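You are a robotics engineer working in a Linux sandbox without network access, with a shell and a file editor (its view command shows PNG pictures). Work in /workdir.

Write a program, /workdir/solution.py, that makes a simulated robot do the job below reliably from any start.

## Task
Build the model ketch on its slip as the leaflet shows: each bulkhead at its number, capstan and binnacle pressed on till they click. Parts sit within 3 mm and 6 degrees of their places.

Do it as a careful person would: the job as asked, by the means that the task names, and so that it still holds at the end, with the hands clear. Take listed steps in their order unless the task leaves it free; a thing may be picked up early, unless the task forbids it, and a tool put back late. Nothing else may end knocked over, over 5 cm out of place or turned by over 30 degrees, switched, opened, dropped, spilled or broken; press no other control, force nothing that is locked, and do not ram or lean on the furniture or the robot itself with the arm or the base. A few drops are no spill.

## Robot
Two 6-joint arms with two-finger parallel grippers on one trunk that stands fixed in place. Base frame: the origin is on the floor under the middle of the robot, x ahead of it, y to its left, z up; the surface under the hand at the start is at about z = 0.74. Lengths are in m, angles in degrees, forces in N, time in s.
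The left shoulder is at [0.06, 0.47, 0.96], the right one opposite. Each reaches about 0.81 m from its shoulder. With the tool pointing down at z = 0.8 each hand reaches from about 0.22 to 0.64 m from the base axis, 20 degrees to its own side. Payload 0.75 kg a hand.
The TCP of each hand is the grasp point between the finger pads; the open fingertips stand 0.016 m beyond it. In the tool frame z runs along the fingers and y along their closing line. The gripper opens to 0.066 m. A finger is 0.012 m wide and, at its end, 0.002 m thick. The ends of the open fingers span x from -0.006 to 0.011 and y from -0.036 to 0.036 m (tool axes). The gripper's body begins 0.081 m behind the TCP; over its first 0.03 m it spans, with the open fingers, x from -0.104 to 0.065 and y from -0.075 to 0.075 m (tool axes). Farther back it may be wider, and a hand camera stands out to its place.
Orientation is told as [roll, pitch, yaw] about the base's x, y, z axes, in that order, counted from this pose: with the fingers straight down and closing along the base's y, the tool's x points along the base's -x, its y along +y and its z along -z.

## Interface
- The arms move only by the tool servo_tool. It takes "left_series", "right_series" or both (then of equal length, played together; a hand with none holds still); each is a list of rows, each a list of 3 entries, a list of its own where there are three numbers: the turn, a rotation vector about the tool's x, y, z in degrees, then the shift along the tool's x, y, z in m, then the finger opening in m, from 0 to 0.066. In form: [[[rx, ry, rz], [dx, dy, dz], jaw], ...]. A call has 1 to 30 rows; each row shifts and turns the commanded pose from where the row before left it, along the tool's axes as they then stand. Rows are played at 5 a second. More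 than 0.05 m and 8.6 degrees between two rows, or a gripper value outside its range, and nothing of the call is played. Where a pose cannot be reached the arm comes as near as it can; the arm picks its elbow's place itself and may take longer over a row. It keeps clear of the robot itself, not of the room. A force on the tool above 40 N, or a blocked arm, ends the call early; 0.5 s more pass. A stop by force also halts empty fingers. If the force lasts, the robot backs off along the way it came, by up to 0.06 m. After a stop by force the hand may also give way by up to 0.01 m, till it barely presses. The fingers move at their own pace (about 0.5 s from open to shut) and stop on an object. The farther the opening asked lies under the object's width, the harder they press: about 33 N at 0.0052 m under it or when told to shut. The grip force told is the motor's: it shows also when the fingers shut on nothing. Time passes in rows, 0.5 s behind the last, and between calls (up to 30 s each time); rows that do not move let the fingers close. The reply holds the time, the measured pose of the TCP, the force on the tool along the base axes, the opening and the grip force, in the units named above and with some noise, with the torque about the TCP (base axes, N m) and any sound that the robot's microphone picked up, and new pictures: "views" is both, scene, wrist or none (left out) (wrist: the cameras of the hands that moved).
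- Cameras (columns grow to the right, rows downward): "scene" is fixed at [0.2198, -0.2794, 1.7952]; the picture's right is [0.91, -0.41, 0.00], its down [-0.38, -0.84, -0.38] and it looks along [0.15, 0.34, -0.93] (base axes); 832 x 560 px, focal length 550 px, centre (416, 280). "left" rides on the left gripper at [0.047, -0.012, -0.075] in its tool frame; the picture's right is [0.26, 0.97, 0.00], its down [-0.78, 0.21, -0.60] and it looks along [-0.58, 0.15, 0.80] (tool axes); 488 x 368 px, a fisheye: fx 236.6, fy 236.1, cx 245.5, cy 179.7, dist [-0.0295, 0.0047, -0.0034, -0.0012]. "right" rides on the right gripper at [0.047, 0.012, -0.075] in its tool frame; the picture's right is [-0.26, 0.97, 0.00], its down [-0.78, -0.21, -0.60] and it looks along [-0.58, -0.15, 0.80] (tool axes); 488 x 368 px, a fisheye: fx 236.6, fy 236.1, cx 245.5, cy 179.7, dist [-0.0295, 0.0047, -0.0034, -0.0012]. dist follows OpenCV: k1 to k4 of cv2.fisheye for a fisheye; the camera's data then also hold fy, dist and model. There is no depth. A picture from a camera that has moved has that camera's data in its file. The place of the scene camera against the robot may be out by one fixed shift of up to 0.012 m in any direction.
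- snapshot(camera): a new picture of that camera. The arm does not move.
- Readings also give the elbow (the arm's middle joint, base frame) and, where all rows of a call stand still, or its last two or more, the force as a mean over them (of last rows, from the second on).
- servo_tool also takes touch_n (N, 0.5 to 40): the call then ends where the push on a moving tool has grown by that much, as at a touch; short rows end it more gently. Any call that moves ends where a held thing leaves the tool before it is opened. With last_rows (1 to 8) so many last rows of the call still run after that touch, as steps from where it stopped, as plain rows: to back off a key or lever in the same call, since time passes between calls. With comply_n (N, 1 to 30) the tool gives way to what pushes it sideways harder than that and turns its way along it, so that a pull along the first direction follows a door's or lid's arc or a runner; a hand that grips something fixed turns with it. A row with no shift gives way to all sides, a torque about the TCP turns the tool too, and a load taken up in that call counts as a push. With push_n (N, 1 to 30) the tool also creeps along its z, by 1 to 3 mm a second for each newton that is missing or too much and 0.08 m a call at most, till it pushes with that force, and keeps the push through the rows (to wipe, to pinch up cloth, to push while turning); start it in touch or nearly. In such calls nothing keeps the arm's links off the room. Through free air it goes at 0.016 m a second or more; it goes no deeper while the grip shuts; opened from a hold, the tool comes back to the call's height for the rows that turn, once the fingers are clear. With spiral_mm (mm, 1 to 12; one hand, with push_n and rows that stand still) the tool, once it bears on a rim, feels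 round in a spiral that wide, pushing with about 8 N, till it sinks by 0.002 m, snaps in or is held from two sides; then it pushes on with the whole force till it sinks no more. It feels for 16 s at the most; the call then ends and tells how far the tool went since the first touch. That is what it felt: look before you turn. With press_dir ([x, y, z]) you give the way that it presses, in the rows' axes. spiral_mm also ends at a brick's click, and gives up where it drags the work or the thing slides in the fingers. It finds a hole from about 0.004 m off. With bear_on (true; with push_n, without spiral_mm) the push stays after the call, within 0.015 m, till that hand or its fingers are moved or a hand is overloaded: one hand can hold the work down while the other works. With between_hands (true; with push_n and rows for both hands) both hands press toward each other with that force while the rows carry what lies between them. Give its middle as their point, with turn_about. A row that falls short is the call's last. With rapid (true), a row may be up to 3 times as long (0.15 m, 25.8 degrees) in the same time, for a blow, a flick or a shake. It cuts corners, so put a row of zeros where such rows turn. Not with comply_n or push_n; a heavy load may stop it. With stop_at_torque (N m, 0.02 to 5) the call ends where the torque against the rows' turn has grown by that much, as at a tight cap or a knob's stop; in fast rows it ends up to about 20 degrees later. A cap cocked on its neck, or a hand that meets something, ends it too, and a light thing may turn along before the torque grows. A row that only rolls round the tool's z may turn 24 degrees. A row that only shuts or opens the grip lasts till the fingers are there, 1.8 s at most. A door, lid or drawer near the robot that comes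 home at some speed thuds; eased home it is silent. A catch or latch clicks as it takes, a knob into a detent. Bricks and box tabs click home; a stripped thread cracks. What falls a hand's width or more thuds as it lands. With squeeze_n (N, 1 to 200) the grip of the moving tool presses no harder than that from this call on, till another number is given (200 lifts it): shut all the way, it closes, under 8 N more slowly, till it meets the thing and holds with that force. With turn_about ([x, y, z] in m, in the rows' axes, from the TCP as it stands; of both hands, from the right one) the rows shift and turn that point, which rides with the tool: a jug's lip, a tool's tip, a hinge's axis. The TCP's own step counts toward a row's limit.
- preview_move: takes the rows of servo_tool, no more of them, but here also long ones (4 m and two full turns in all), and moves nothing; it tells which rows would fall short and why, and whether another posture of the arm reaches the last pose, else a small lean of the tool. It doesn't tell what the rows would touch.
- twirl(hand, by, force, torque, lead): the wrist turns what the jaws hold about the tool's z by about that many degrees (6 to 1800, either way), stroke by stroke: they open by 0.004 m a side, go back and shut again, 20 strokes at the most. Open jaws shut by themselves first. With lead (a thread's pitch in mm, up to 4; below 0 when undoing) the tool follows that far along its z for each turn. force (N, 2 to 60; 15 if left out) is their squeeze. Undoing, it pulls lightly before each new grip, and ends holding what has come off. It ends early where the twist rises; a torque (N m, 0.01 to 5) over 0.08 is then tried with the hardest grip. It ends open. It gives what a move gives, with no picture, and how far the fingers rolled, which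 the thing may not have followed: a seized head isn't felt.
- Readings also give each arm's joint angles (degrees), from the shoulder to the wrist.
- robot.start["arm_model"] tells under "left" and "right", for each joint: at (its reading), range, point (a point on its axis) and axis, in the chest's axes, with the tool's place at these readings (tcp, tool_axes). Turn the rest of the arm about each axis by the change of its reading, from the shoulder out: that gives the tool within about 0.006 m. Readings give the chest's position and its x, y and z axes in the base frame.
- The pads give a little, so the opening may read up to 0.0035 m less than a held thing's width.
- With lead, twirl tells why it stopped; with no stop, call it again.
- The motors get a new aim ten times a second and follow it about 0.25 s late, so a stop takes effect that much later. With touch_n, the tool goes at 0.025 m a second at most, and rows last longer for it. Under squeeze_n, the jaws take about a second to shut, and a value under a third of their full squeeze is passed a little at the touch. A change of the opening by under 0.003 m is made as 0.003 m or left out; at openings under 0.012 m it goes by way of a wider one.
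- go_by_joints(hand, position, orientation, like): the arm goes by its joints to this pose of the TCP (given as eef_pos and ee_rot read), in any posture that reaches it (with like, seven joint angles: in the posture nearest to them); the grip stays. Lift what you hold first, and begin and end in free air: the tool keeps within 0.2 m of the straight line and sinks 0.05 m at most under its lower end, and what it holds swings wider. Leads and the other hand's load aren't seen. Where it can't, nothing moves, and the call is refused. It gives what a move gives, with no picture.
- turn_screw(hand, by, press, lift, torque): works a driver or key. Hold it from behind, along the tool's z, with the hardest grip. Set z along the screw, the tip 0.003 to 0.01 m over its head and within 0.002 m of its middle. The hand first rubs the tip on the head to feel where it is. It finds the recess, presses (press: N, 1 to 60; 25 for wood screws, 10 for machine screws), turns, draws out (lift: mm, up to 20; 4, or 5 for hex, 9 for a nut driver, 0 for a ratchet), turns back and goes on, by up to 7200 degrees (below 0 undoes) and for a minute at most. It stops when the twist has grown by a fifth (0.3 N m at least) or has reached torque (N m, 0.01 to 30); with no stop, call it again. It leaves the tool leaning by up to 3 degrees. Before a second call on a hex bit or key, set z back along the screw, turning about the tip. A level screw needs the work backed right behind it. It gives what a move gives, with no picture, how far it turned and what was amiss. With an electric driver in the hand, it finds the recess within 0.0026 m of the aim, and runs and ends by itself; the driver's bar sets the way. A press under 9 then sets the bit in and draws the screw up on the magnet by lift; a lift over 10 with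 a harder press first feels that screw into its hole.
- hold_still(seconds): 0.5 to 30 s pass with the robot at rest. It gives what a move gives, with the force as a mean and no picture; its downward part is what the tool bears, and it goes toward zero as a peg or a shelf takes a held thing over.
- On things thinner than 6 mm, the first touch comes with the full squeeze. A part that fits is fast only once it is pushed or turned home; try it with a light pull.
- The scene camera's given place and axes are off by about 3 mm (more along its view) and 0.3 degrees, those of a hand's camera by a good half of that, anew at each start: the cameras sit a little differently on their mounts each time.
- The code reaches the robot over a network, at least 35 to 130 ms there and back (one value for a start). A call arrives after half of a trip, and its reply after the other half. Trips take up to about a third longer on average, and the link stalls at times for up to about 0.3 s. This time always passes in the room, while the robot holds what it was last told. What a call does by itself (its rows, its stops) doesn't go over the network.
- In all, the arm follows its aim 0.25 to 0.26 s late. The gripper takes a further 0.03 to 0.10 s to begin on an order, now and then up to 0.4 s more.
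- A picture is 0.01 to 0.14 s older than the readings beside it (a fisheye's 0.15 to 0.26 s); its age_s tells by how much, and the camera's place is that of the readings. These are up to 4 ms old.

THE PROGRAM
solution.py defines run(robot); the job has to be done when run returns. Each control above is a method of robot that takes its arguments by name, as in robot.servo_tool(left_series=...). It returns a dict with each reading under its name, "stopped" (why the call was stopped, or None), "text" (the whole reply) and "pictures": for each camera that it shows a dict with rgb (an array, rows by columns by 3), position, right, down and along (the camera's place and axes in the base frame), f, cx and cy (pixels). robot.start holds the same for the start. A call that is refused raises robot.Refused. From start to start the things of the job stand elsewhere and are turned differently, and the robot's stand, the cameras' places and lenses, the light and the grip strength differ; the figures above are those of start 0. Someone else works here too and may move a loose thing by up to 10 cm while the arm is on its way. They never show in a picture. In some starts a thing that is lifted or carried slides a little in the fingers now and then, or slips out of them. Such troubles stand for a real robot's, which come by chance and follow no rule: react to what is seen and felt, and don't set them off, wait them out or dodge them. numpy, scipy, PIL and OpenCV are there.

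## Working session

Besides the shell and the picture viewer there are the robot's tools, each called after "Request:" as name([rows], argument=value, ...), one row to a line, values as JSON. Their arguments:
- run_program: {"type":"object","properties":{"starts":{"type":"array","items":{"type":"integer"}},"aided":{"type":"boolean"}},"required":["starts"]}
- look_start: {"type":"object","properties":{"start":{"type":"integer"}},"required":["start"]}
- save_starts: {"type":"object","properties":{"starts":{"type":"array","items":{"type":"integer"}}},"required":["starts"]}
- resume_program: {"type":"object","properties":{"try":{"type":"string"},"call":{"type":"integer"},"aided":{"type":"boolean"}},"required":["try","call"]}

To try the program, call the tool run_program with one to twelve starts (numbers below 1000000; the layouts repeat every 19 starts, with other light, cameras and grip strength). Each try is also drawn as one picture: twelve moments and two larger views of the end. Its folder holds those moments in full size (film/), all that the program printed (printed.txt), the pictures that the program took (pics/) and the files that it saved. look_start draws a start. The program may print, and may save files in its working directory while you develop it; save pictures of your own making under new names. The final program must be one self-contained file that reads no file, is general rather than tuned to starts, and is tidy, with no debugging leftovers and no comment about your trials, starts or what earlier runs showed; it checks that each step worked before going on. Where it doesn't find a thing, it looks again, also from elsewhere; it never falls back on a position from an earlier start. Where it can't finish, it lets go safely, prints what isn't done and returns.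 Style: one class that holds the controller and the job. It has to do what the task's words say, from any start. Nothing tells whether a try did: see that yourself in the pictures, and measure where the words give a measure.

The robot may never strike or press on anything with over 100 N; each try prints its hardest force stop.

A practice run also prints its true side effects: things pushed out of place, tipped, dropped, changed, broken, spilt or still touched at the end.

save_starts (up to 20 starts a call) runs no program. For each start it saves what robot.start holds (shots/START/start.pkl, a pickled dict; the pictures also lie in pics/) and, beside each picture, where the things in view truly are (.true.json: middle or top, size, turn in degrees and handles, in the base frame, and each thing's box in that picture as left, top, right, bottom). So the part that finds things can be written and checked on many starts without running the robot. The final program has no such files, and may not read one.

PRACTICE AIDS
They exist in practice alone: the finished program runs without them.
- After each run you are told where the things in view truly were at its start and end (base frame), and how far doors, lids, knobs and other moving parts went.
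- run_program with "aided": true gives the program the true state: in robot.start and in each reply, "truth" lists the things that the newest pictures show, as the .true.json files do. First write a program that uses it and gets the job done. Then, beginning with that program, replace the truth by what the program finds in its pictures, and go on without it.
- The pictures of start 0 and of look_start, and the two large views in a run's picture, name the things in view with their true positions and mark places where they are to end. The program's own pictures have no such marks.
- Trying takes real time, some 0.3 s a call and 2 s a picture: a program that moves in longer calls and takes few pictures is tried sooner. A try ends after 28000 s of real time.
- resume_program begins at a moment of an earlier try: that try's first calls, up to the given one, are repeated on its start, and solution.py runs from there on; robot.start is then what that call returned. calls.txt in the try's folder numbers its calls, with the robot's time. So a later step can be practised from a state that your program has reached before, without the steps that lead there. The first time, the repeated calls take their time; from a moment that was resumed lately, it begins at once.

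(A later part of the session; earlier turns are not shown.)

View /workdir/v/hull.png

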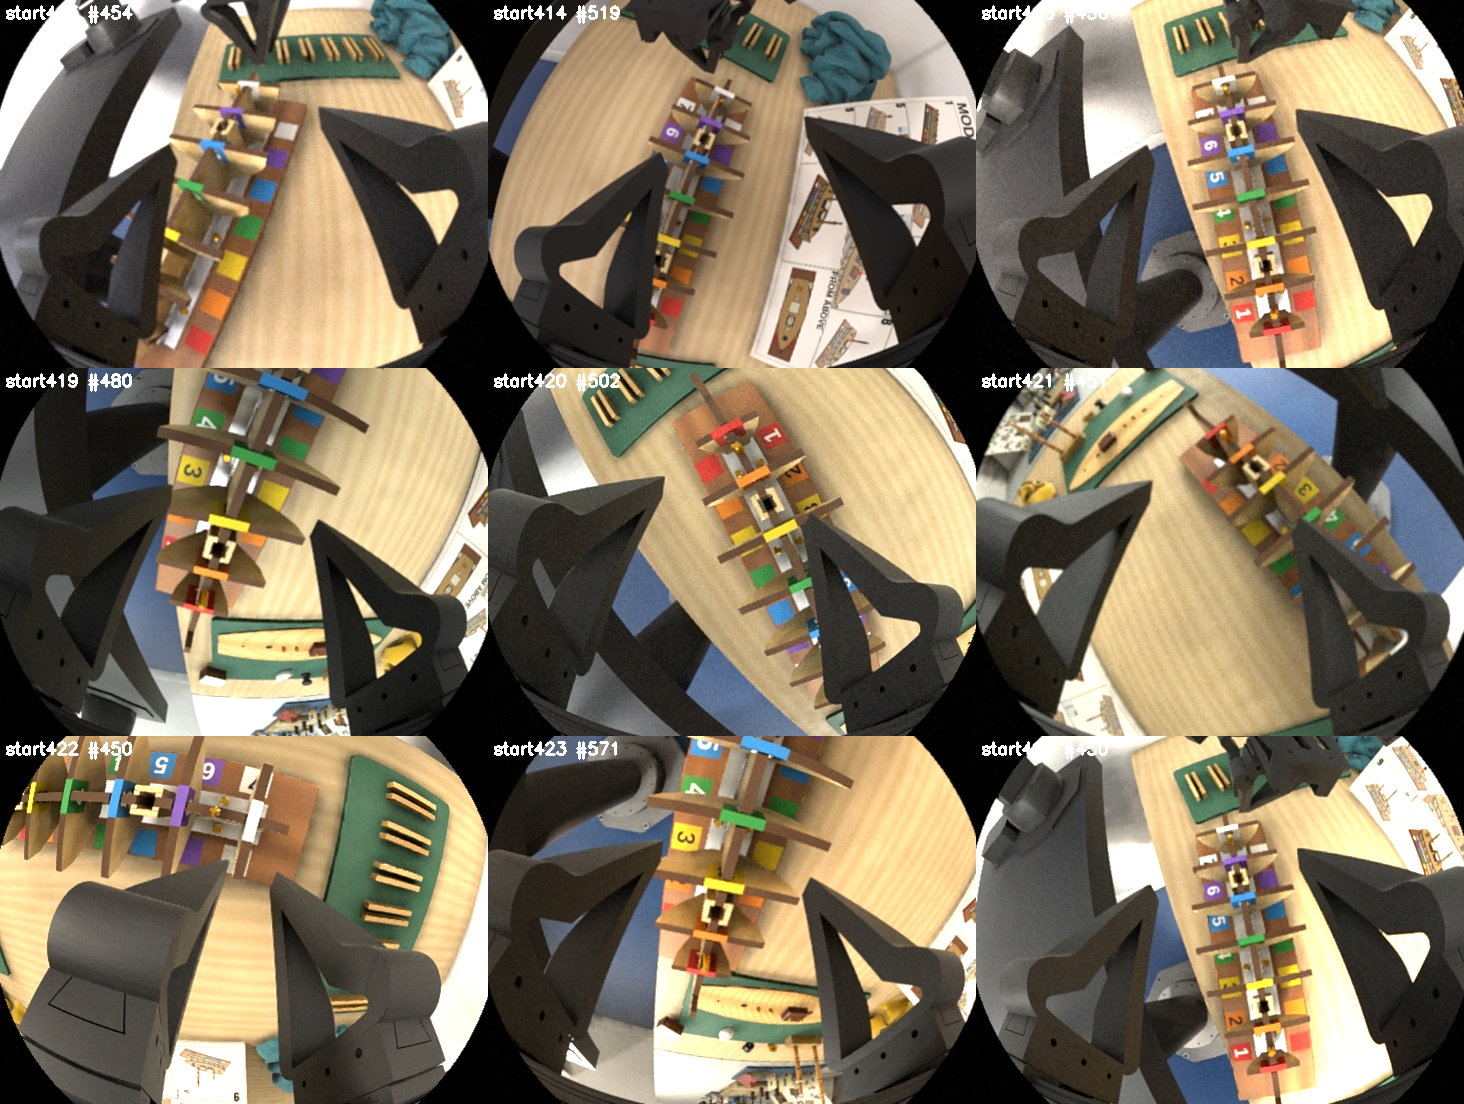

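View /workdir/runs/057_start423/film.png

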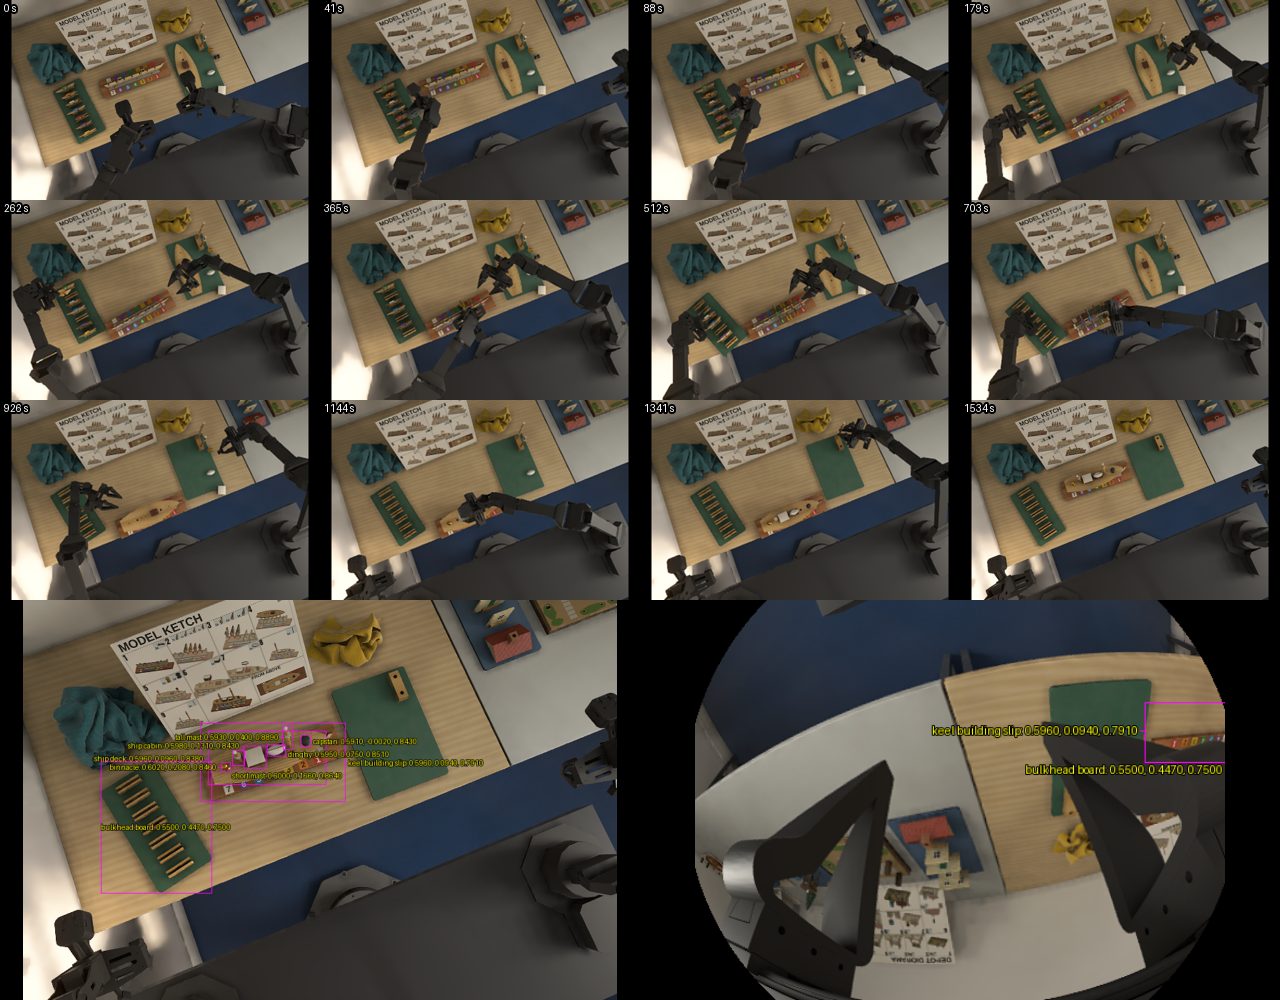

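Request:
run_program(starts=[425,426,427,428,429,430,431,435,437])

```text
start 425: the program ran to its end; ended at 1495 s after 938 calls; force stops 0; side effects: none; picture: runs/058_start425/film.png
truly, at the start (base frame, m): keel building slip middle [0.418, 0.085, 0.791], turned -89.0 degrees; bulkhead middle [0.375, 0.441, 0.773], turned 4.0 degrees; bulkhead middle [0.507, 0.45, 0.773], turned 4.0 degrees; bulkhead middle [0.287, 0.434, 0.773], turned 4.0 degrees; bulkhead middle [0.551, 0.453, 0.773], turned 4.0 degrees; bulkhead middle [0.419, 0.444, 0.773], turned 4.0 degrees; bulkhead middle [0.331, 0.437, 0.773], turned 4.0 degrees; bulkhead middle [0.463, 0.447, 0.773], turned 4.0 degrees; ship deck middle [0.408, -0.215, 0.76], turned -3.0 degrees; ship cabin middle [0.248, -0.35, 0.761], turned 36.0 degrees; dinghy middle [0.354, -0.297, 0.756], turned -179.0 degrees; short mast middle [0.488, -0.336, 0.816], turned -93.0 degrees; tall mast middle [0.538, -0.339, 0.841], turned -93.0 degrees; capstan middle [0.402, -0.297, 0.761], turned -93.0 degrees; binnacle middle [0.453, -0.331, 0.757], turned -89.0 degrees; ship fittings board middle [0.407, -0.263, 0.755], turned -93.0 degrees
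truly, at the end (base frame, m): keel building slip middle [0.424, 0.083, 0.791], turned -101.0 degrees; bulkhead middle [0.402, -0.031, 0.801], turned -101.0 degrees; bulkhead middle [0.409, 0.01, 0.801], turned 79.0 degrees; bulkhead middle [0.417, 0.051, 0.801], turned -101.0 degrees; bulkhead middle [0.449, 0.216, 0.801], turned -101.0 degrees; ship deck middle [0.424, 0.085, 0.838], turned -101.0 degrees; ship cabin middle [0.43, 0.119, 0.843], turned -101.0 degrees; dinghy middle [0.42, 0.064, 0.851], turned 78.0 degrees; short mast middle [0.437, 0.154, 0.864], turned 34.0 degrees; tall mast middle [0.413, 0.03, 0.889], turned -56.0 degrees; capstan middle [0.405, -0.011, 0.843], turned 27.0 degrees; binnacle middle [0.446, 0.195, 0.846], turned 17.0 degrees; bulkhead board middle [0.42, 0.444, 0.75], turned -86.0 degrees; ship fittings board middle [0.408, -0.263, 0.755], turned -93.0 degrees; hut roof middle [0.518, -0.645, 0.772], turned -90.0 degrees
deck: the deck did not go in
The ketch is built.

start 426: the program ran to its end; ended at 1500 s after 896 calls; force stops 0; side effects: none; picture: runs/058_start426/film.png
truly, at the start (base frame, m): keel building slip middle [0.462, 0.099, 0.791], turned -74.0 degrees; bulkhead middle [0.413, 0.443, 0.773], turned 5.0 degrees; bulkhead middle [0.544, 0.454, 0.773], turned 5.0 degrees; bulkhead middle [0.325, 0.436, 0.773], turned 5.0 degrees; bulkhead middle [0.588, 0.458, 0.773], turned 5.0 degrees; bulkhead middle [0.457, 0.447, 0.773], turned 5.0 degrees; bulkhead middle [0.369, 0.439, 0.773], turned 5.0 degrees; bulkhead middle [0.501, 0.45, 0.773], turned 5.0 degrees; ship deck middle [0.453, -0.192, 0.76], turned 0.0 degrees; ship cabin middle [0.305, -0.354, 0.76], turned -22.0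 degrees; dinghy middle [0.38, -0.294, 0.756], turned 93.0 degrees; short mast middle [0.54, -0.308, 0.816], turned -90.0 degrees; tall mast middle [0.59, -0.308, 0.841], turned -90.0 degrees; capstan middle [0.411, -0.38, 0.751], turned 12.0 degrees; binnacle middle [0.475, -0.363, 0.752], turned -70.0 degrees; ship fittings board middle [0.455, -0.24, 0.755], turned -90.0 degrees
truly, at the end (base frame, m): keel building slip middle [0.458, 0.096, 0.791], turned -81.0 degrees; bulkhead middle [0.477, -0.019, 0.801], turned -81.0 degrees; bulkhead middle [0.47, 0.022, 0.801], turned 99.0 degrees; bulkhead middle [0.464, 0.064, 0.801], turned -81.0 degrees; bulkhead middle [0.457, 0.105, 0.801], turned -81.0 degrees; bulkhead middle [0.438, 0.23, 0.801], turned 99.0 degrees; ship deck middle [0.458, 0.098, 0.838], turned -81.0 degrees; ship cabin middle [0.453, 0.133, 0.843], turned -81.0 degrees; dinghy middle [0.461, 0.077, 0.851], turned -81.0 degrees; short mast middle [0.447, 0.167, 0.864], turned 54.0 degrees; tall mast middle [0.467, 0.043, 0.889], turned -41.0 degrees; capstan middle [0.473, 0.002, 0.843], turned 176.0 degrees; binnacle middle [0.441, 0.209, 0.846], turned -174.0 degrees; bulkhead board middle [0.457, 0.447, 0.75], turned -85.0 degrees; ship fittings board middle [0.453, -0.24, 0.755], turned -90.0 degrees
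capstan: the capstan is not where it was
The ketch is built.

start 427: the program ran to its end; ended at 1388 s after 875 calls; force stops 0; side effects: none; picture: runs/058_start427/film.png
truly, at the start (base frame, m): keel building slip middle [0.539, 0.053, 0.791], turned -93.0 degrees; bulkhead middle [0.407, 0.391, 0.773], turned 6.0 degrees; bulkhead middle [0.539, 0.404, 0.773], turned 6.0 degrees; bulkhead middle [0.32, 0.382, 0.773], turned 6.0 degrees; bulkhead middle [0.583, 0.408, 0.773], turned 6.0 degrees; bulkhead middle [0.451, 0.395, 0.773], turned 6.0 degrees; bulkhead middle [0.364, 0.386, 0.773], turned 6.0 degrees; bulkhead middle [0.495, 0.399, 0.773], turned 6.0 degrees; ship deck middle [0.435, -0.244, 0.76], turned 1.0 degrees; ship cabin middle [0.298, -0.373, 0.761], turned -18.0 degrees; dinghy middle [0.37, -0.359, 0.756], turned -89.0 degrees; short mast middle [0.523, -0.359, 0.816], turned -89.0 degrees; tall mast middle [0.573, -0.358, 0.841], turned -89.0 degrees; capstan middle [0.42, -0.376, 0.761], turned -89.0 degrees; binnacle middle [0.508, -0.436, 0.749], turned 116.0 degrees; ship fittings board middle [0.437, -0.292, 0.755], turned -89.0 degrees
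truly, at the end (base frame, m): keel building slip middle [0.524, 0.039, 0.791], turned -84.0 degrees; bulkhead middle [0.527, 0.006, 0.801], turned -83.0 degrees; bulkhead middle [0.523, 0.048, 0.801], turned 96.0 degrees; bulkhead middle [0.519, 0.09, 0.801], turned 96.0 degrees; bulkhead middle [0.515, 0.131, 0.801], turned 96.0 degrees; bulkhead middle [0.51, 0.173, 0.801], turned 96.0 degrees; ship deck middle [0.524, 0.041, 0.838], turned -84.0 degrees; ship cabin middle [0.52, 0.075, 0.843], turned -84.0 degrees; dinghy middle [0.526, 0.02, 0.851], turned 96.0 degrees; short mast middle [0.517, 0.11, 0.864], turned 51.0 degrees; tall mast middle [0.529, -0.015, 0.889], turned -43.0 degrees; capstan middle [0.534, -0.057, 0.843], turned 148.0 degrees; binnacle middle [0.512, 0.152, 0.846], turned 4.0 degrees; bulkhead board middle [0.455, 0.395, 0.75], turned -84.0 degrees; ship fittings board middle [0.437, -0.292, 0.755], turned -89.0 degrees
The ketch is built.

start 428: the program ran to its end; ended at 1459 s after 856 calls; force stops 0; side effects: none; picture: runs/058_start428/film.png
truly, at the start (base frame, m): keel building slip middle [0.539, 0.085, 0.791], turned -81.0 degrees; bulkhead middle [0.489, 0.427, 0.773], turned 2.0 degrees; bulkhead middle [0.621, 0.432, 0.773], turned 2.0 degrees; bulkhead middle [0.401, 0.423, 0.773], turned 2.0 degrees; bulkhead middle [0.665, 0.434, 0.773], turned 2.0 degrees; bulkhead middle [0.533, 0.428, 0.773], turned 2.0 degrees; bulkhead middle [0.445, 0.425, 0.773], turned 2.0 degrees; bulkhead middle [0.577, 0.43, 0.773], turned 2.0 degrees; ship deck middle [0.505, -0.213, 0.76], turned 4.0 degrees; ship cabin middle [0.367, -0.357, 0.761], turned 77.0 degrees; dinghy middle [0.557, -0.359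, 0.756], turned 120.0 degrees; short mast middle [0.6, -0.323, 0.816], turned -86.0 degrees; tall mast middle [0.65, -0.319, 0.841], turned -86.0 degrees; capstan middle [0.451, -0.338, 0.761], turned 138.0 degrees; binnacle middle [0.494, -0.342, 0.757], turned -34.0 degrees; bulkhead board middle [0.533, 0.428, 0.75], turned -88.0 degrees
truly, at the end (base frame, m): keel building slip middle [0.537, 0.086, 0.791], turned -86.0 degrees; bulkhead middle [0.539, 0.053, 0.801], turned -86.0 degrees; bulkhead middle [0.536, 0.095, 0.801], turned 94.0 degrees; bulkhead middle [0.533, 0.137, 0.801], turned 94.0 degrees; bulkhead middle [0.531, 0.178, 0.801], turned 94.0 degrees; bulkhead middle [0.528, 0.22, 0.801], turned -86.0 degrees; ship deck middle [0.537, 0.088, 0.838], turned -86.0 degrees; ship cabin middle [0.534, 0.122, 0.843], turned -86.0 degrees; dinghy middle [0.538, 0.067, 0.851], turned 94.0 degrees; short mast middle [0.532, 0.158, 0.864], turned 27.0 degrees; tall mast middle [0.541, 0.032, 0.889], turned -41.0 degrees; capstan middle [0.544, -0.01, 0.843], turned 32.0 degrees; binnacle middle [0.529, 0.2, 0.846], turned -116.0 degrees; bulkhead board middle [0.532, 0.431, 0.75], turned -87.0 degrees; ship fittings board middle [0.51, -0.261, 0.755], turned -86.0 degrees
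The ketch is built.

start 429: the program ran to its end; ended at 1518 s after 886 calls; force stops 0; side effects: none; picture: runs/058_start429/film.png
truly, at the start (base frame, m): keel building slip middle [0.5, 0.056, 0.791], turned -93.0 degrees; bulkhead middle [0.427, 0.382, 0.773], turned -7.0 degrees; bulkhead middle [0.558, 0.365, 0.773], turned -7.0 degrees; bulkhead middle [0.34, 0.392, 0.773], turned -7.0 degrees; bulkhead middle [0.601, 0.36, 0.773], turned -7.0 degrees; bulkhead middle [0.471, 0.376, 0.773], turned -7.0 degrees; bulkhead middle [0.383, 0.387, 0.773], turned -7.0 degrees; bulkhead middle [0.514, 0.371, 0.773], turned -7.0 degrees; ship deck middle [0.453, -0.242, 0.76], turned 0.0 degrees; ship cabin middle [0.282, -0.411, 0.758], turned -145.0 degrees; dinghy middle [0.432, -0.333, 0.756], turned -5.0 degrees; short mast middle [0.54, -0.358, 0.816], turned -90.0 degrees; tall mast middle [0.59, -0.358, 0.841], turned -90.0 degrees; capstan middle [0.491, -0.43, 0.751], turned 169.0 degrees; binnacle middle [0.542, -0.431, 0.749], turned -86.0 degrees; bulkhead board middle [0.471, 0.376, 0.75], turned -97.0 degrees
truly, at the end (base frame, m): keel building slip middle [0.501, 0.065, 0.791], turned -91.0 degrees; bulkhead middle [0.498, -0.052, 0.801], turned -91.0 degrees; bulkhead middle [0.499, -0.01, 0.801], turned 89.0 degrees; bulkhead middle [0.5, 0.032, 0.801], turned -89.0 degrees; bulkhead middle [0.501, 0.074, 0.801], turned 89.0 degrees; bulkhead middle [0.502, 0.116, 0.801], turned 89.0 degrees; bulkhead middle [0.504, 0.2, 0.801], turned -91.0 degrees; ship deck middle [0.501, 0.067, 0.838], turned -91.0 degrees; ship cabin middle [0.501, 0.102, 0.843], turned 89.0 degrees; dinghy middle [0.5, 0.046,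 0.851], turned 89.0 degrees; short mast middle [0.503, 0.137, 0.864], turned 44.0 degrees; tall mast middle [0.5, 0.011, 0.889], turned -52.0 degrees; capstan middle [0.499, -0.031, 0.843], turned 48.0 degrees; binnacle middle [0.504, 0.179, 0.846], turned -158.0 degrees; bulkhead board middle [0.471, 0.376, 0.75], turned -97.0 degrees; ship fittings board middle [0.454, -0.29, 0.755], turned -90.0 degrees
short mast: the short mast does not show in the hand
The ketch is built.

start 430: the program ran to its end; ended at 1444 s after 839 calls; force stops 0; side effects: none; picture: runs/058_start430/film.png
truly, at the start (base frame, m): keel building slip middle [0.495, 0.036, 0.791], turned -99.0 degrees; bulkhead middle [0.423, 0.377, 0.773], turned -4.0 degrees; bulkhead middle [0.555, 0.367, 0.773], turned -4.0 degrees; bulkhead middle [0.335, 0.384, 0.773], turned -4.0 degrees; bulkhead middle [0.599, 0.364, 0.773], turned -4.0 degrees; bulkhead middle [0.467, 0.374, 0.773], turned -4.0 degrees; bulkhead middle [0.379, 0.381, 0.773], turned -4.0 degrees; bulkhead middle [0.511, 0.371, 0.773], turned -4.0 degrees; ship deck middle [0.453, -0.242, 0.76], turned 0.0 degrees; ship cabin middle [0.322, -0.408, 0.759], turned -22.0 degrees; dinghy middle [0.387, -0.356, 0.756], turned -90.0 degrees; short mast middle [0.54, -0.358, 0.816], turned -90.0 degrees; tall mast middle [0.59, -0.358, 0.841], turned -90.0 degrees; capstan middle [0.487, -0.325, 0.761], turned -109.0 degrees; binnacle middle [0.558, -0.394, 0.757], turned 64.0 degrees; bulkhead board middle [0.467, 0.374, 0.75], turned -94.0 degrees
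truly, at the end (base frame, m): keel building slip middle [0.485, 0.032, 0.791], turned -97.0 degrees; bulkhead middle [0.471, -0.084, 0.801], turned -97.0 degrees; bulkhead middle [0.476, -0.042, 0.801], turned 83.0 degrees; bulkhead middle [0.481, 0.0, 0.801], turned -94.0 degrees; bulkhead middle [0.485, 0.041, 0.801], turned 83.0 degrees; bulkhead middle [0.49, 0.083, 0.801], turned 83.0 degrees; bulkhead middle [0.5, 0.166, 0.801], turned -97.0 degrees; ship deck middle [0.485, 0.034, 0.838], turned -97.0 degrees; ship cabin middle [0.489, 0.069, 0.843], turned -97.0 degrees; dinghy middle [0.482, 0.013, 0.851], turned 83.0 degrees; short mast middle [0.493, 0.104, 0.864], turned -79.0 degrees; tall mast middle [0.478, -0.021, 0.889], turned -57.0 degrees; capstan middle [0.473, -0.063, 0.843], turned -70.0 degrees; binnacle middle [0.498, 0.146, 0.846], turned -159.0 degrees; bulkhead board middle [0.47, 0.374, 0.75], turned -94.0 degrees; ship fittings board middle [0.456, -0.29, 0.755], turned -90.0 degrees
capstan: the capstan is not where it was
The ketch is built.

start 431: the program ran to its end; ended at 1504 s after 849 calls; force stops 0; side effects: none; picture: runs/058_start431/film.png
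truly, at the start (base frame, m): keel building slip middle [0.53, 0.114, 0.791], turned -75.0 degrees; bulkhead middle [0.468, 0.423, 0.773], turned 9.0 degrees; bulkhead middle [0.599, 0.443, 0.773], turned 9.0 degrees; bulkhead middle [0.382, 0.409, 0.773], turned 9.0 degrees; bulkhead middle [0.642, 0.45, 0.773], turned 9.0 degrees; bulkhead middle [0.512, 0.43, 0.773], turned 9.0 degrees; bulkhead middle [0.425, 0.416, 0.773], turned 9.0 degrees; bulkhead middle [0.555, 0.436, 0.773], turned 9.0 degrees; ship deck middle [0.479, -0.164, 0.76], turned 1.0 degrees; ship cabin middle [0.339, -0.338, 0.758], turned 85.0 degrees; dinghy middle [0.415, -0.279, 0.756], turned -89.0 degrees; short mast middle [0.568, -0.278, 0.816], turned -89.0 degrees; tall mast middle [0.618, -0.277, 0.841], turned -89.0 degrees; capstan middle [0.465, -0.358, 0.753], turned -77.0 degrees; binnacle middle [0.54, -0.325, 0.755], turned -74.0 degrees; bulkhead board middle [0.512, 0.43, 0.75], turned -81.0 degrees
truly, at the end (base frame, m): keel building slip middle [0.53, 0.115, 0.791], turned -85.0 degrees; bulkhead middle [0.54, -0.001, 0.801], turned -85.0 degrees; bulkhead middle [0.537, 0.041, 0.801], turned 98.0 degrees; bulkhead middle [0.533, 0.083, 0.801], turned -82.0 degrees; bulkhead middle [0.529, 0.124, 0.801], turned 97.0 degrees; bulkhead middle [0.526, 0.166, 0.801], turned -85.0 degrees; bulkhead middle [0.518, 0.25, 0.801], turned -85.0 degrees; ship deck middle [0.53, 0.117, 0.838], turned -85.0 degrees; ship cabin middle [0.527, 0.152, 0.843], turned 96.0 degrees; dinghy middle [0.532, 0.096, 0.851], turned -84.0 degrees; short mast middle [0.524, 0.187, 0.864], turned -19.0 degrees; tall mast middle [0.535, 0.062, 0.889], turned 20.0 degrees; capstan middle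 [0.539, 0.02, 0.843], turned 136.0 degrees; binnacle middle [0.52, 0.229, 0.846], turned -178.0 degrees; bulkhead board middle [0.511, 0.429, 0.75], turned -81.0 degrees
The ketch is built.

start 435: the program ran to its end; ended at 1378 s after 850 calls; force stops 0; side effects: none; picture: runs/058_start435/film.png
truly, at the start (base frame, m): keel building slip middle [0.483, 0.041, 0.791], turned -83.0 degrees; bulkhead middle [0.429, 0.401, 0.773], turned 4.0 degrees; bulkhead middle [0.56, 0.41, 0.773], turned 4.0 degrees; bulkhead middle [0.341, 0.395, 0.773], turned 4.0 degrees; bulkhead middle [0.604, 0.413, 0.773], turned 4.0 degrees; bulkhead middle [0.473, 0.404, 0.773], turned 4.0 degrees; bulkhead middle [0.385, 0.398, 0.773], turned 4.0 degrees; bulkhead middle [0.516, 0.407, 0.773], turned 4.0 degrees; ship deck middle [0.453, -0.242, 0.76], turned 0.0 degrees; ship cabin middle [0.3, -0.337, 0.761], turned 16.0 degrees; dinghy middle [0.375, -0.396, 0.756], turned 29.0 degrees; short mast middle [0.54, -0.358, 0.816], turned -90.0 degrees; tall mast middle [0.59, -0.358, 0.841], turned -90.0 degrees; capstan middle [0.438, -0.327, 0.761], turned -34.0 degrees; binnacle middle [0.521, -0.43, 0.749], turned -115.0 degrees; bulkhead board middle [0.473, 0.404, 0.75], turned -86.0 degrees
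truly, at the end (base frame, m): keel building slip middle [0.475, 0.049, 0.791], turned -85.0 degrees; bulkhead middle [0.484, -0.067, 0.801], turned -85.0 degrees; bulkhead middle [0.481, -0.026, 0.801], turned 95.0 degrees; bulkhead middle [0.478, 0.016, 0.801], turned -85.0 degrees; bulkhead middle [0.474, 0.058, 0.801], turned 96.0 degrees; bulkhead middle [0.471, 0.1, 0.801], turned 96.0 degrees; bulkhead middle [0.464, 0.183, 0.801], turned -85.0 degrees; ship deck middle [0.475, 0.051, 0.838], turned -85.0 degrees; ship cabin middle [0.472, 0.085, 0.843], turned -85.0 degrees; dinghy middle [0.476, 0.03, 0.851], turned -86.0 degrees; short mast middle [0.469, 0.12, 0.864], turned 50.0 degrees; tall mast middle [0.479, -0.005, 0.889], turned -70.0 degrees; capstan middle [0.483, -0.047, 0.843], turned 134.0 degrees; binnacle middle [0.466, 0.163, 0.846], turned 11.0 degrees; bulkhead board middle [0.472, 0.404, 0.75], turned -87.0 degrees; ship fittings board middle [0.453, -0.29, 0.755], turned -90.0 degrees
The ketch is built.

start 437: the program ran to its end; ended at 1815 s after 1051 calls; force stops 0; side effects: none; picture: runs/058_start437/film.png
truly, at the start (base frame, m): keel building slip middle [0.552, 0.097, 0.791], turned -87.0 degrees; bulkhead middle [0.426, 0.439, 0.773], turned -2.0 degrees; bulkhead middle [0.558, 0.435, 0.773], turned -2.0 degrees; bulkhead middle [0.338, 0.442, 0.773], turned -2.0 degrees; bulkhead middle [0.602, 0.433, 0.773], turned -2.0 degrees; bulkhead middle [0.47, 0.438, 0.773], turned -2.0 degrees; bulkhead middle [0.382, 0.44, 0.773], turned -2.0 degrees; bulkhead middle [0.514, 0.436, 0.773], turned -2.0 degrees; ship deck middle [0.453, -0.192, 0.76], turned 0.0 degrees; ship cabin middle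 [0.274, -0.288, 0.758], turned -47.0 degrees; dinghy middle [0.629, -0.266, 0.753], turned -90.0 degrees; short mast middle [0.54, -0.308, 0.816], turned -90.0 degrees; tall mast middle [0.59, -0.308, 0.841], turned -90.0 degrees; capstan middle [0.437, -0.324, 0.761], turned -90.0 degrees; binnacle middle [0.485, -0.292, 0.764], turned -90.0 degrees; ship fittings board middle [0.455, -0.24, 0.755], turned -90.0 degrees
truly, at the end (base frame, m): keel building slip middle [0.556, 0.093, 0.791], turned -87.0 degrees; bulkhead middle [0.556, 0.102, 0.801], turned 93.0 degrees; bulkhead middle [0.554, 0.144, 0.801], turned 93.0 degrees; bulkhead middle [0.552, 0.186, 0.801], turned 93.0 degrees; bulkhead middle [0.55, 0.228, 0.801], turned -87.0 degrees; ship deck middle [0.556, 0.095, 0.838], turned -87.0 degrees; ship cabin middle [0.554, 0.13, 0.843], turned -87.0 degrees; dinghy middle [0.557, 0.074, 0.851], turned 93.0 degrees; short mast middle [0.553, 0.165, 0.864], turned -72.0 degrees; tall mast middle [0.56, 0.039, 0.889], turned -45.0 degrees; capstan middle [0.561, -0.003, 0.843], turned 134.0 degrees; binnacle middle [0.551, 0.207, 0.846], turned -112.0 degrees; bulkhead board middle [0.47, 0.438, 0.75], turned -92.0 degrees; ship fittings board middle [0.455, -0.24, 0.755], turned -90.0 degrees
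dinghy: no free way for the right arm
short mast: the short mast did not go in
The ketch is built.
```

```bash
cd /workdir; python3 dev/hull.py 058; ls runs/058_start429; sed -n '300,303p' runs/058_start429/calls.txt | cut -c1-250; for r in runs/057_* runs/058_*; do echo "$r $(grep -o -i 'snap[^s]\|thud\|left the tool\|crack\|stopped[^,;]*' $r/calls.txt | sort | uniq -c | tr '\n' ' ')"; done; cmp solution.py bak/final2/solution.py && echo same
```

```text
calls.txt
film
film.png
pics
printed.txt
solution.py
300 519.4 s snapshot
301 525.9 s servo_tool
302 527.3 s servo_tool
303 527.4 s snapshot
runs/057_start413 
runs/057_start414 
runs/057_start415 
runs/057_start419 
runs/057_start420 
runs/057_start421 
runs/057_start422 
runs/057_start423 
runs/057_start424 
runs/058_start425 
runs/058_start426 
runs/058_start427 
runs/058_start428 
runs/058_start429 
runs/058_start430 
runs/058_start431 
runs/058_start435 
runs/058_start437 
same
```

View /workdir/v/hull.png

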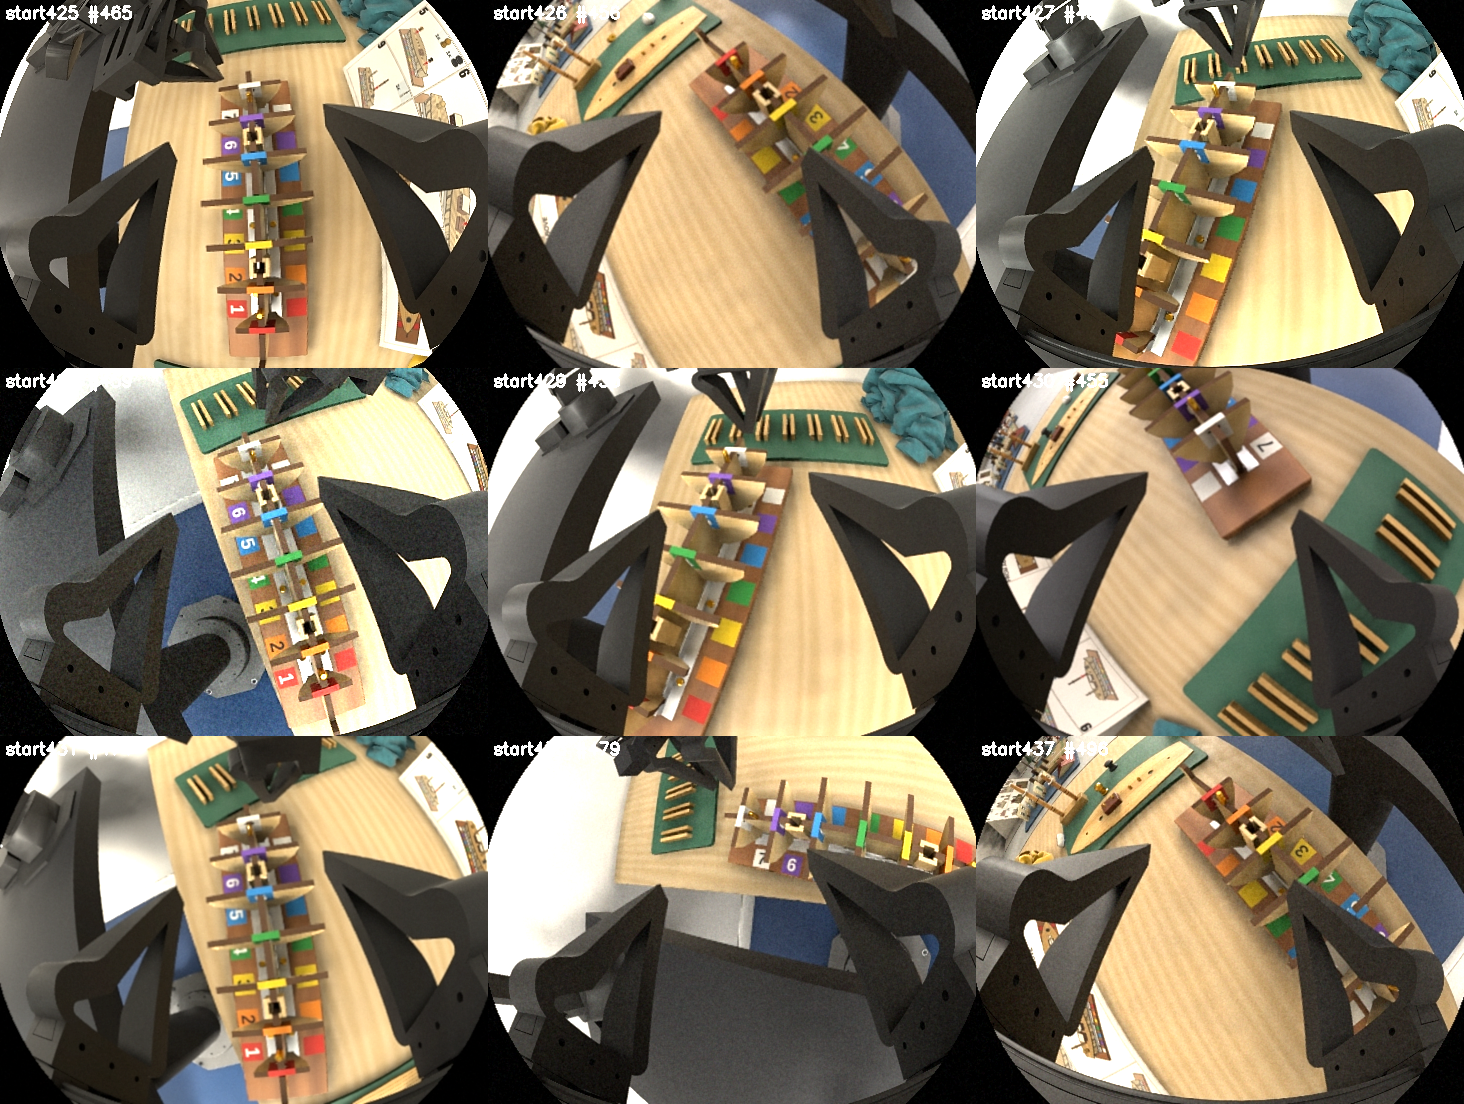

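Request:
run_program(starts=[436])

```text
start 436: the program ran to its end; ended at 1368 s after 848 calls; force stops 0; side effects: none; picture: runs/059_start436/film.png
truly, at the start (base frame, m): keel building slip middle [0.422, 0.064, 0.791], turned -113.0 degrees; bulkhead middle [0.377, 0.398, 0.773], turned -4.0 degrees; bulkhead middle [0.509, 0.389, 0.773], turned -4.0 degrees; bulkhead middle [0.289, 0.404, 0.773], turned -4.0 degrees; bulkhead middle [0.553, 0.386, 0.773], turned -4.0 degrees; bulkhead middle [0.421, 0.395, 0.773], turned -4.0 degrees; bulkhead middle [0.333, 0.401, 0.773], turned -4.0 degrees; bulkhead middle [0.465, 0.392, 0.773], turned -4.0 degrees; ship deck middle [0.378, -0.227, 0.76], turned 4.0 degrees; ship cabin middle [0.259, -0.391, 0.761], turned -82.0 degrees; dinghy middle [0.294, -0.328, 0.756], turned -144.0 degrees; short mast middle [0.473, -0.336, 0.816], turned -86.0 degrees; tall mast middle [0.523, -0.333, 0.841], turned -86.0 degrees; capstan middle [0.396, -0.362, 0.761], turned -173.0 degrees; binnacle middle [0.581, -0.333, 0.749], turned -124.0 degrees; ship fittings board middle [0.383, -0.274, 0.755], turned -86.0 degrees
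truly, at the end (base frame, m): keel building slip middle [0.413, 0.059, 0.791], turned -113.0 degrees; bulkhead middle [0.367, -0.049, 0.801], turned -113.0 degrees; bulkhead middle [0.384, -0.01, 0.801], turned 70.0 degrees; bulkhead middle [0.466, 0.183, 0.801], turned -113.0 degrees; ship deck middle [0.414, 0.061, 0.838], turned -113.0 degrees; ship cabin middle [0.428, 0.093, 0.843], turned -113.0 degrees; dinghy middle [0.406, 0.042, 0.851], turned 67.0 degrees; short mast middle [0.441, 0.125, 0.864], turned -135.0 degrees; tall mast middle [0.392, 0.009, 0.889], turned -96.0 degrees; capstan middle [0.376, -0.03, 0.843], turned 78.0 degrees; binnacle middle [0.458, 0.164, 0.846], turned 136.0 degrees; bulkhead board middle [0.424, 0.395, 0.75], turned -94.0 degrees; ship fittings board middle [0.385, -0.275, 0.755], turned -86.0 degrees
The ketch is built.
```

```bash
cd /workdir; grep -n "#" solution.py | grep -v -- "-----" | cut -c1-150; echo ---; grep -n -i "trial\|debug\|todo\|start [0-9]\|earlier run\|practice\|aided" solution.py; echo ---; grep -n "^class \|print(" solution.py; python3 -m pyflakes solution.py 2>&1 | head -3; cat runs/057_*/printed.txt runs/058_*/printed.txt | grep -v '^$' | sort | uniq -c; cmp solution.py runs/058_start437/solution.py && echo same
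```

```text
97:# A shape is a list of edges (two ends, the normals of the two faces, sharp or not) to be matched with pictures,
98:# and a list of convex blocks that hide what lies behind them. Sizes are given in mm.
482:# Six joints, counted as on the right arm. Lengths of the hand's parts are in mm, h running back from the TCP.
610:# Sizes in mm. Each thing's frame has its origin in the middle of its foot, z up and x toward the bow.
880:# A colour is given against the bench's wood, in logarithms, by its ranges of red less green, of blue less green and of
881:# brightness.
1113:    # Cameras and things hang on an arm, on one another or on the room. One Kalman filter holds the errors of them all
1114:    # and of the arms' joint readings, so every picture of a known thing also calibrates the arm that took it.
1261:    # The joints have friction, so each trails the motors' aim by a lead that depends on the way it last moved.
1406:    # They come in from above and from one side, so that no joint has to turn back through its friction.
---
---
1093:class KetchBuilder:
1589:                print(f'looking for the {thing.name}: {trouble}')
2516:                print(f'{thing.name}: {trouble}')
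2589:    print('Not done: ' + '; '.join(undone) if undone else 'The ketch is built.')
python3.13: No module named pyflakes
     18 The ketch is built.
      1 binnacle: the binnacle has shifted in the hand
      1 cabin: the cabin did not go in
      3 capstan: the capstan is not where it was
      1 deck: the deck did not go in
      1 dinghy: no free way for the right arm
      1 short mast: the short mast did not go in
      1 short mast: the short mast does not show in the hand
same
```

View /workdir/runs/059_start436/film.png

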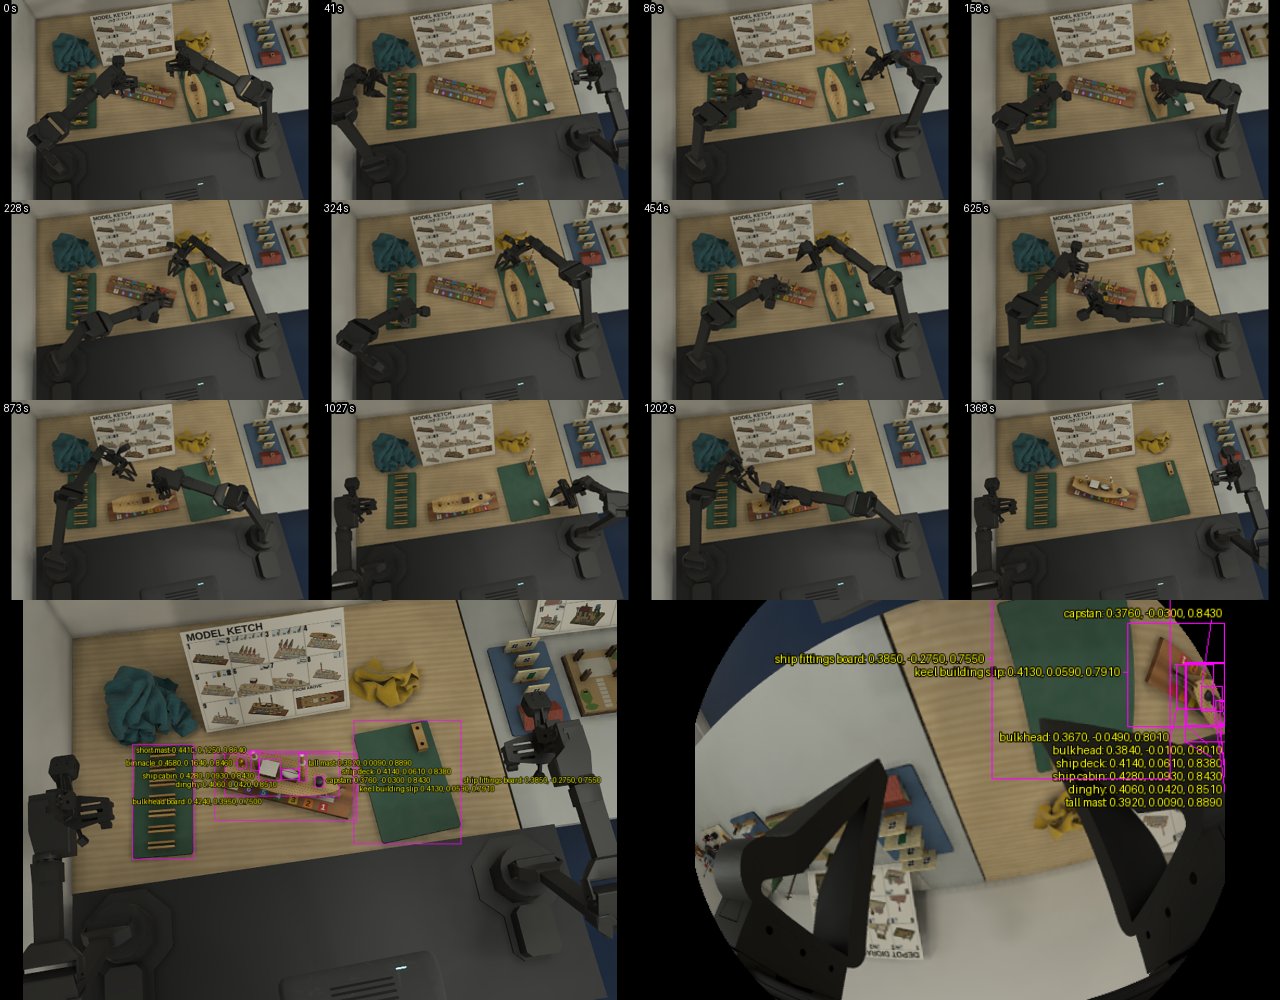

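```bash
cd /workdir; cmp solution.py runs/059_start436/solution.py && echo same
```

```text
same
```

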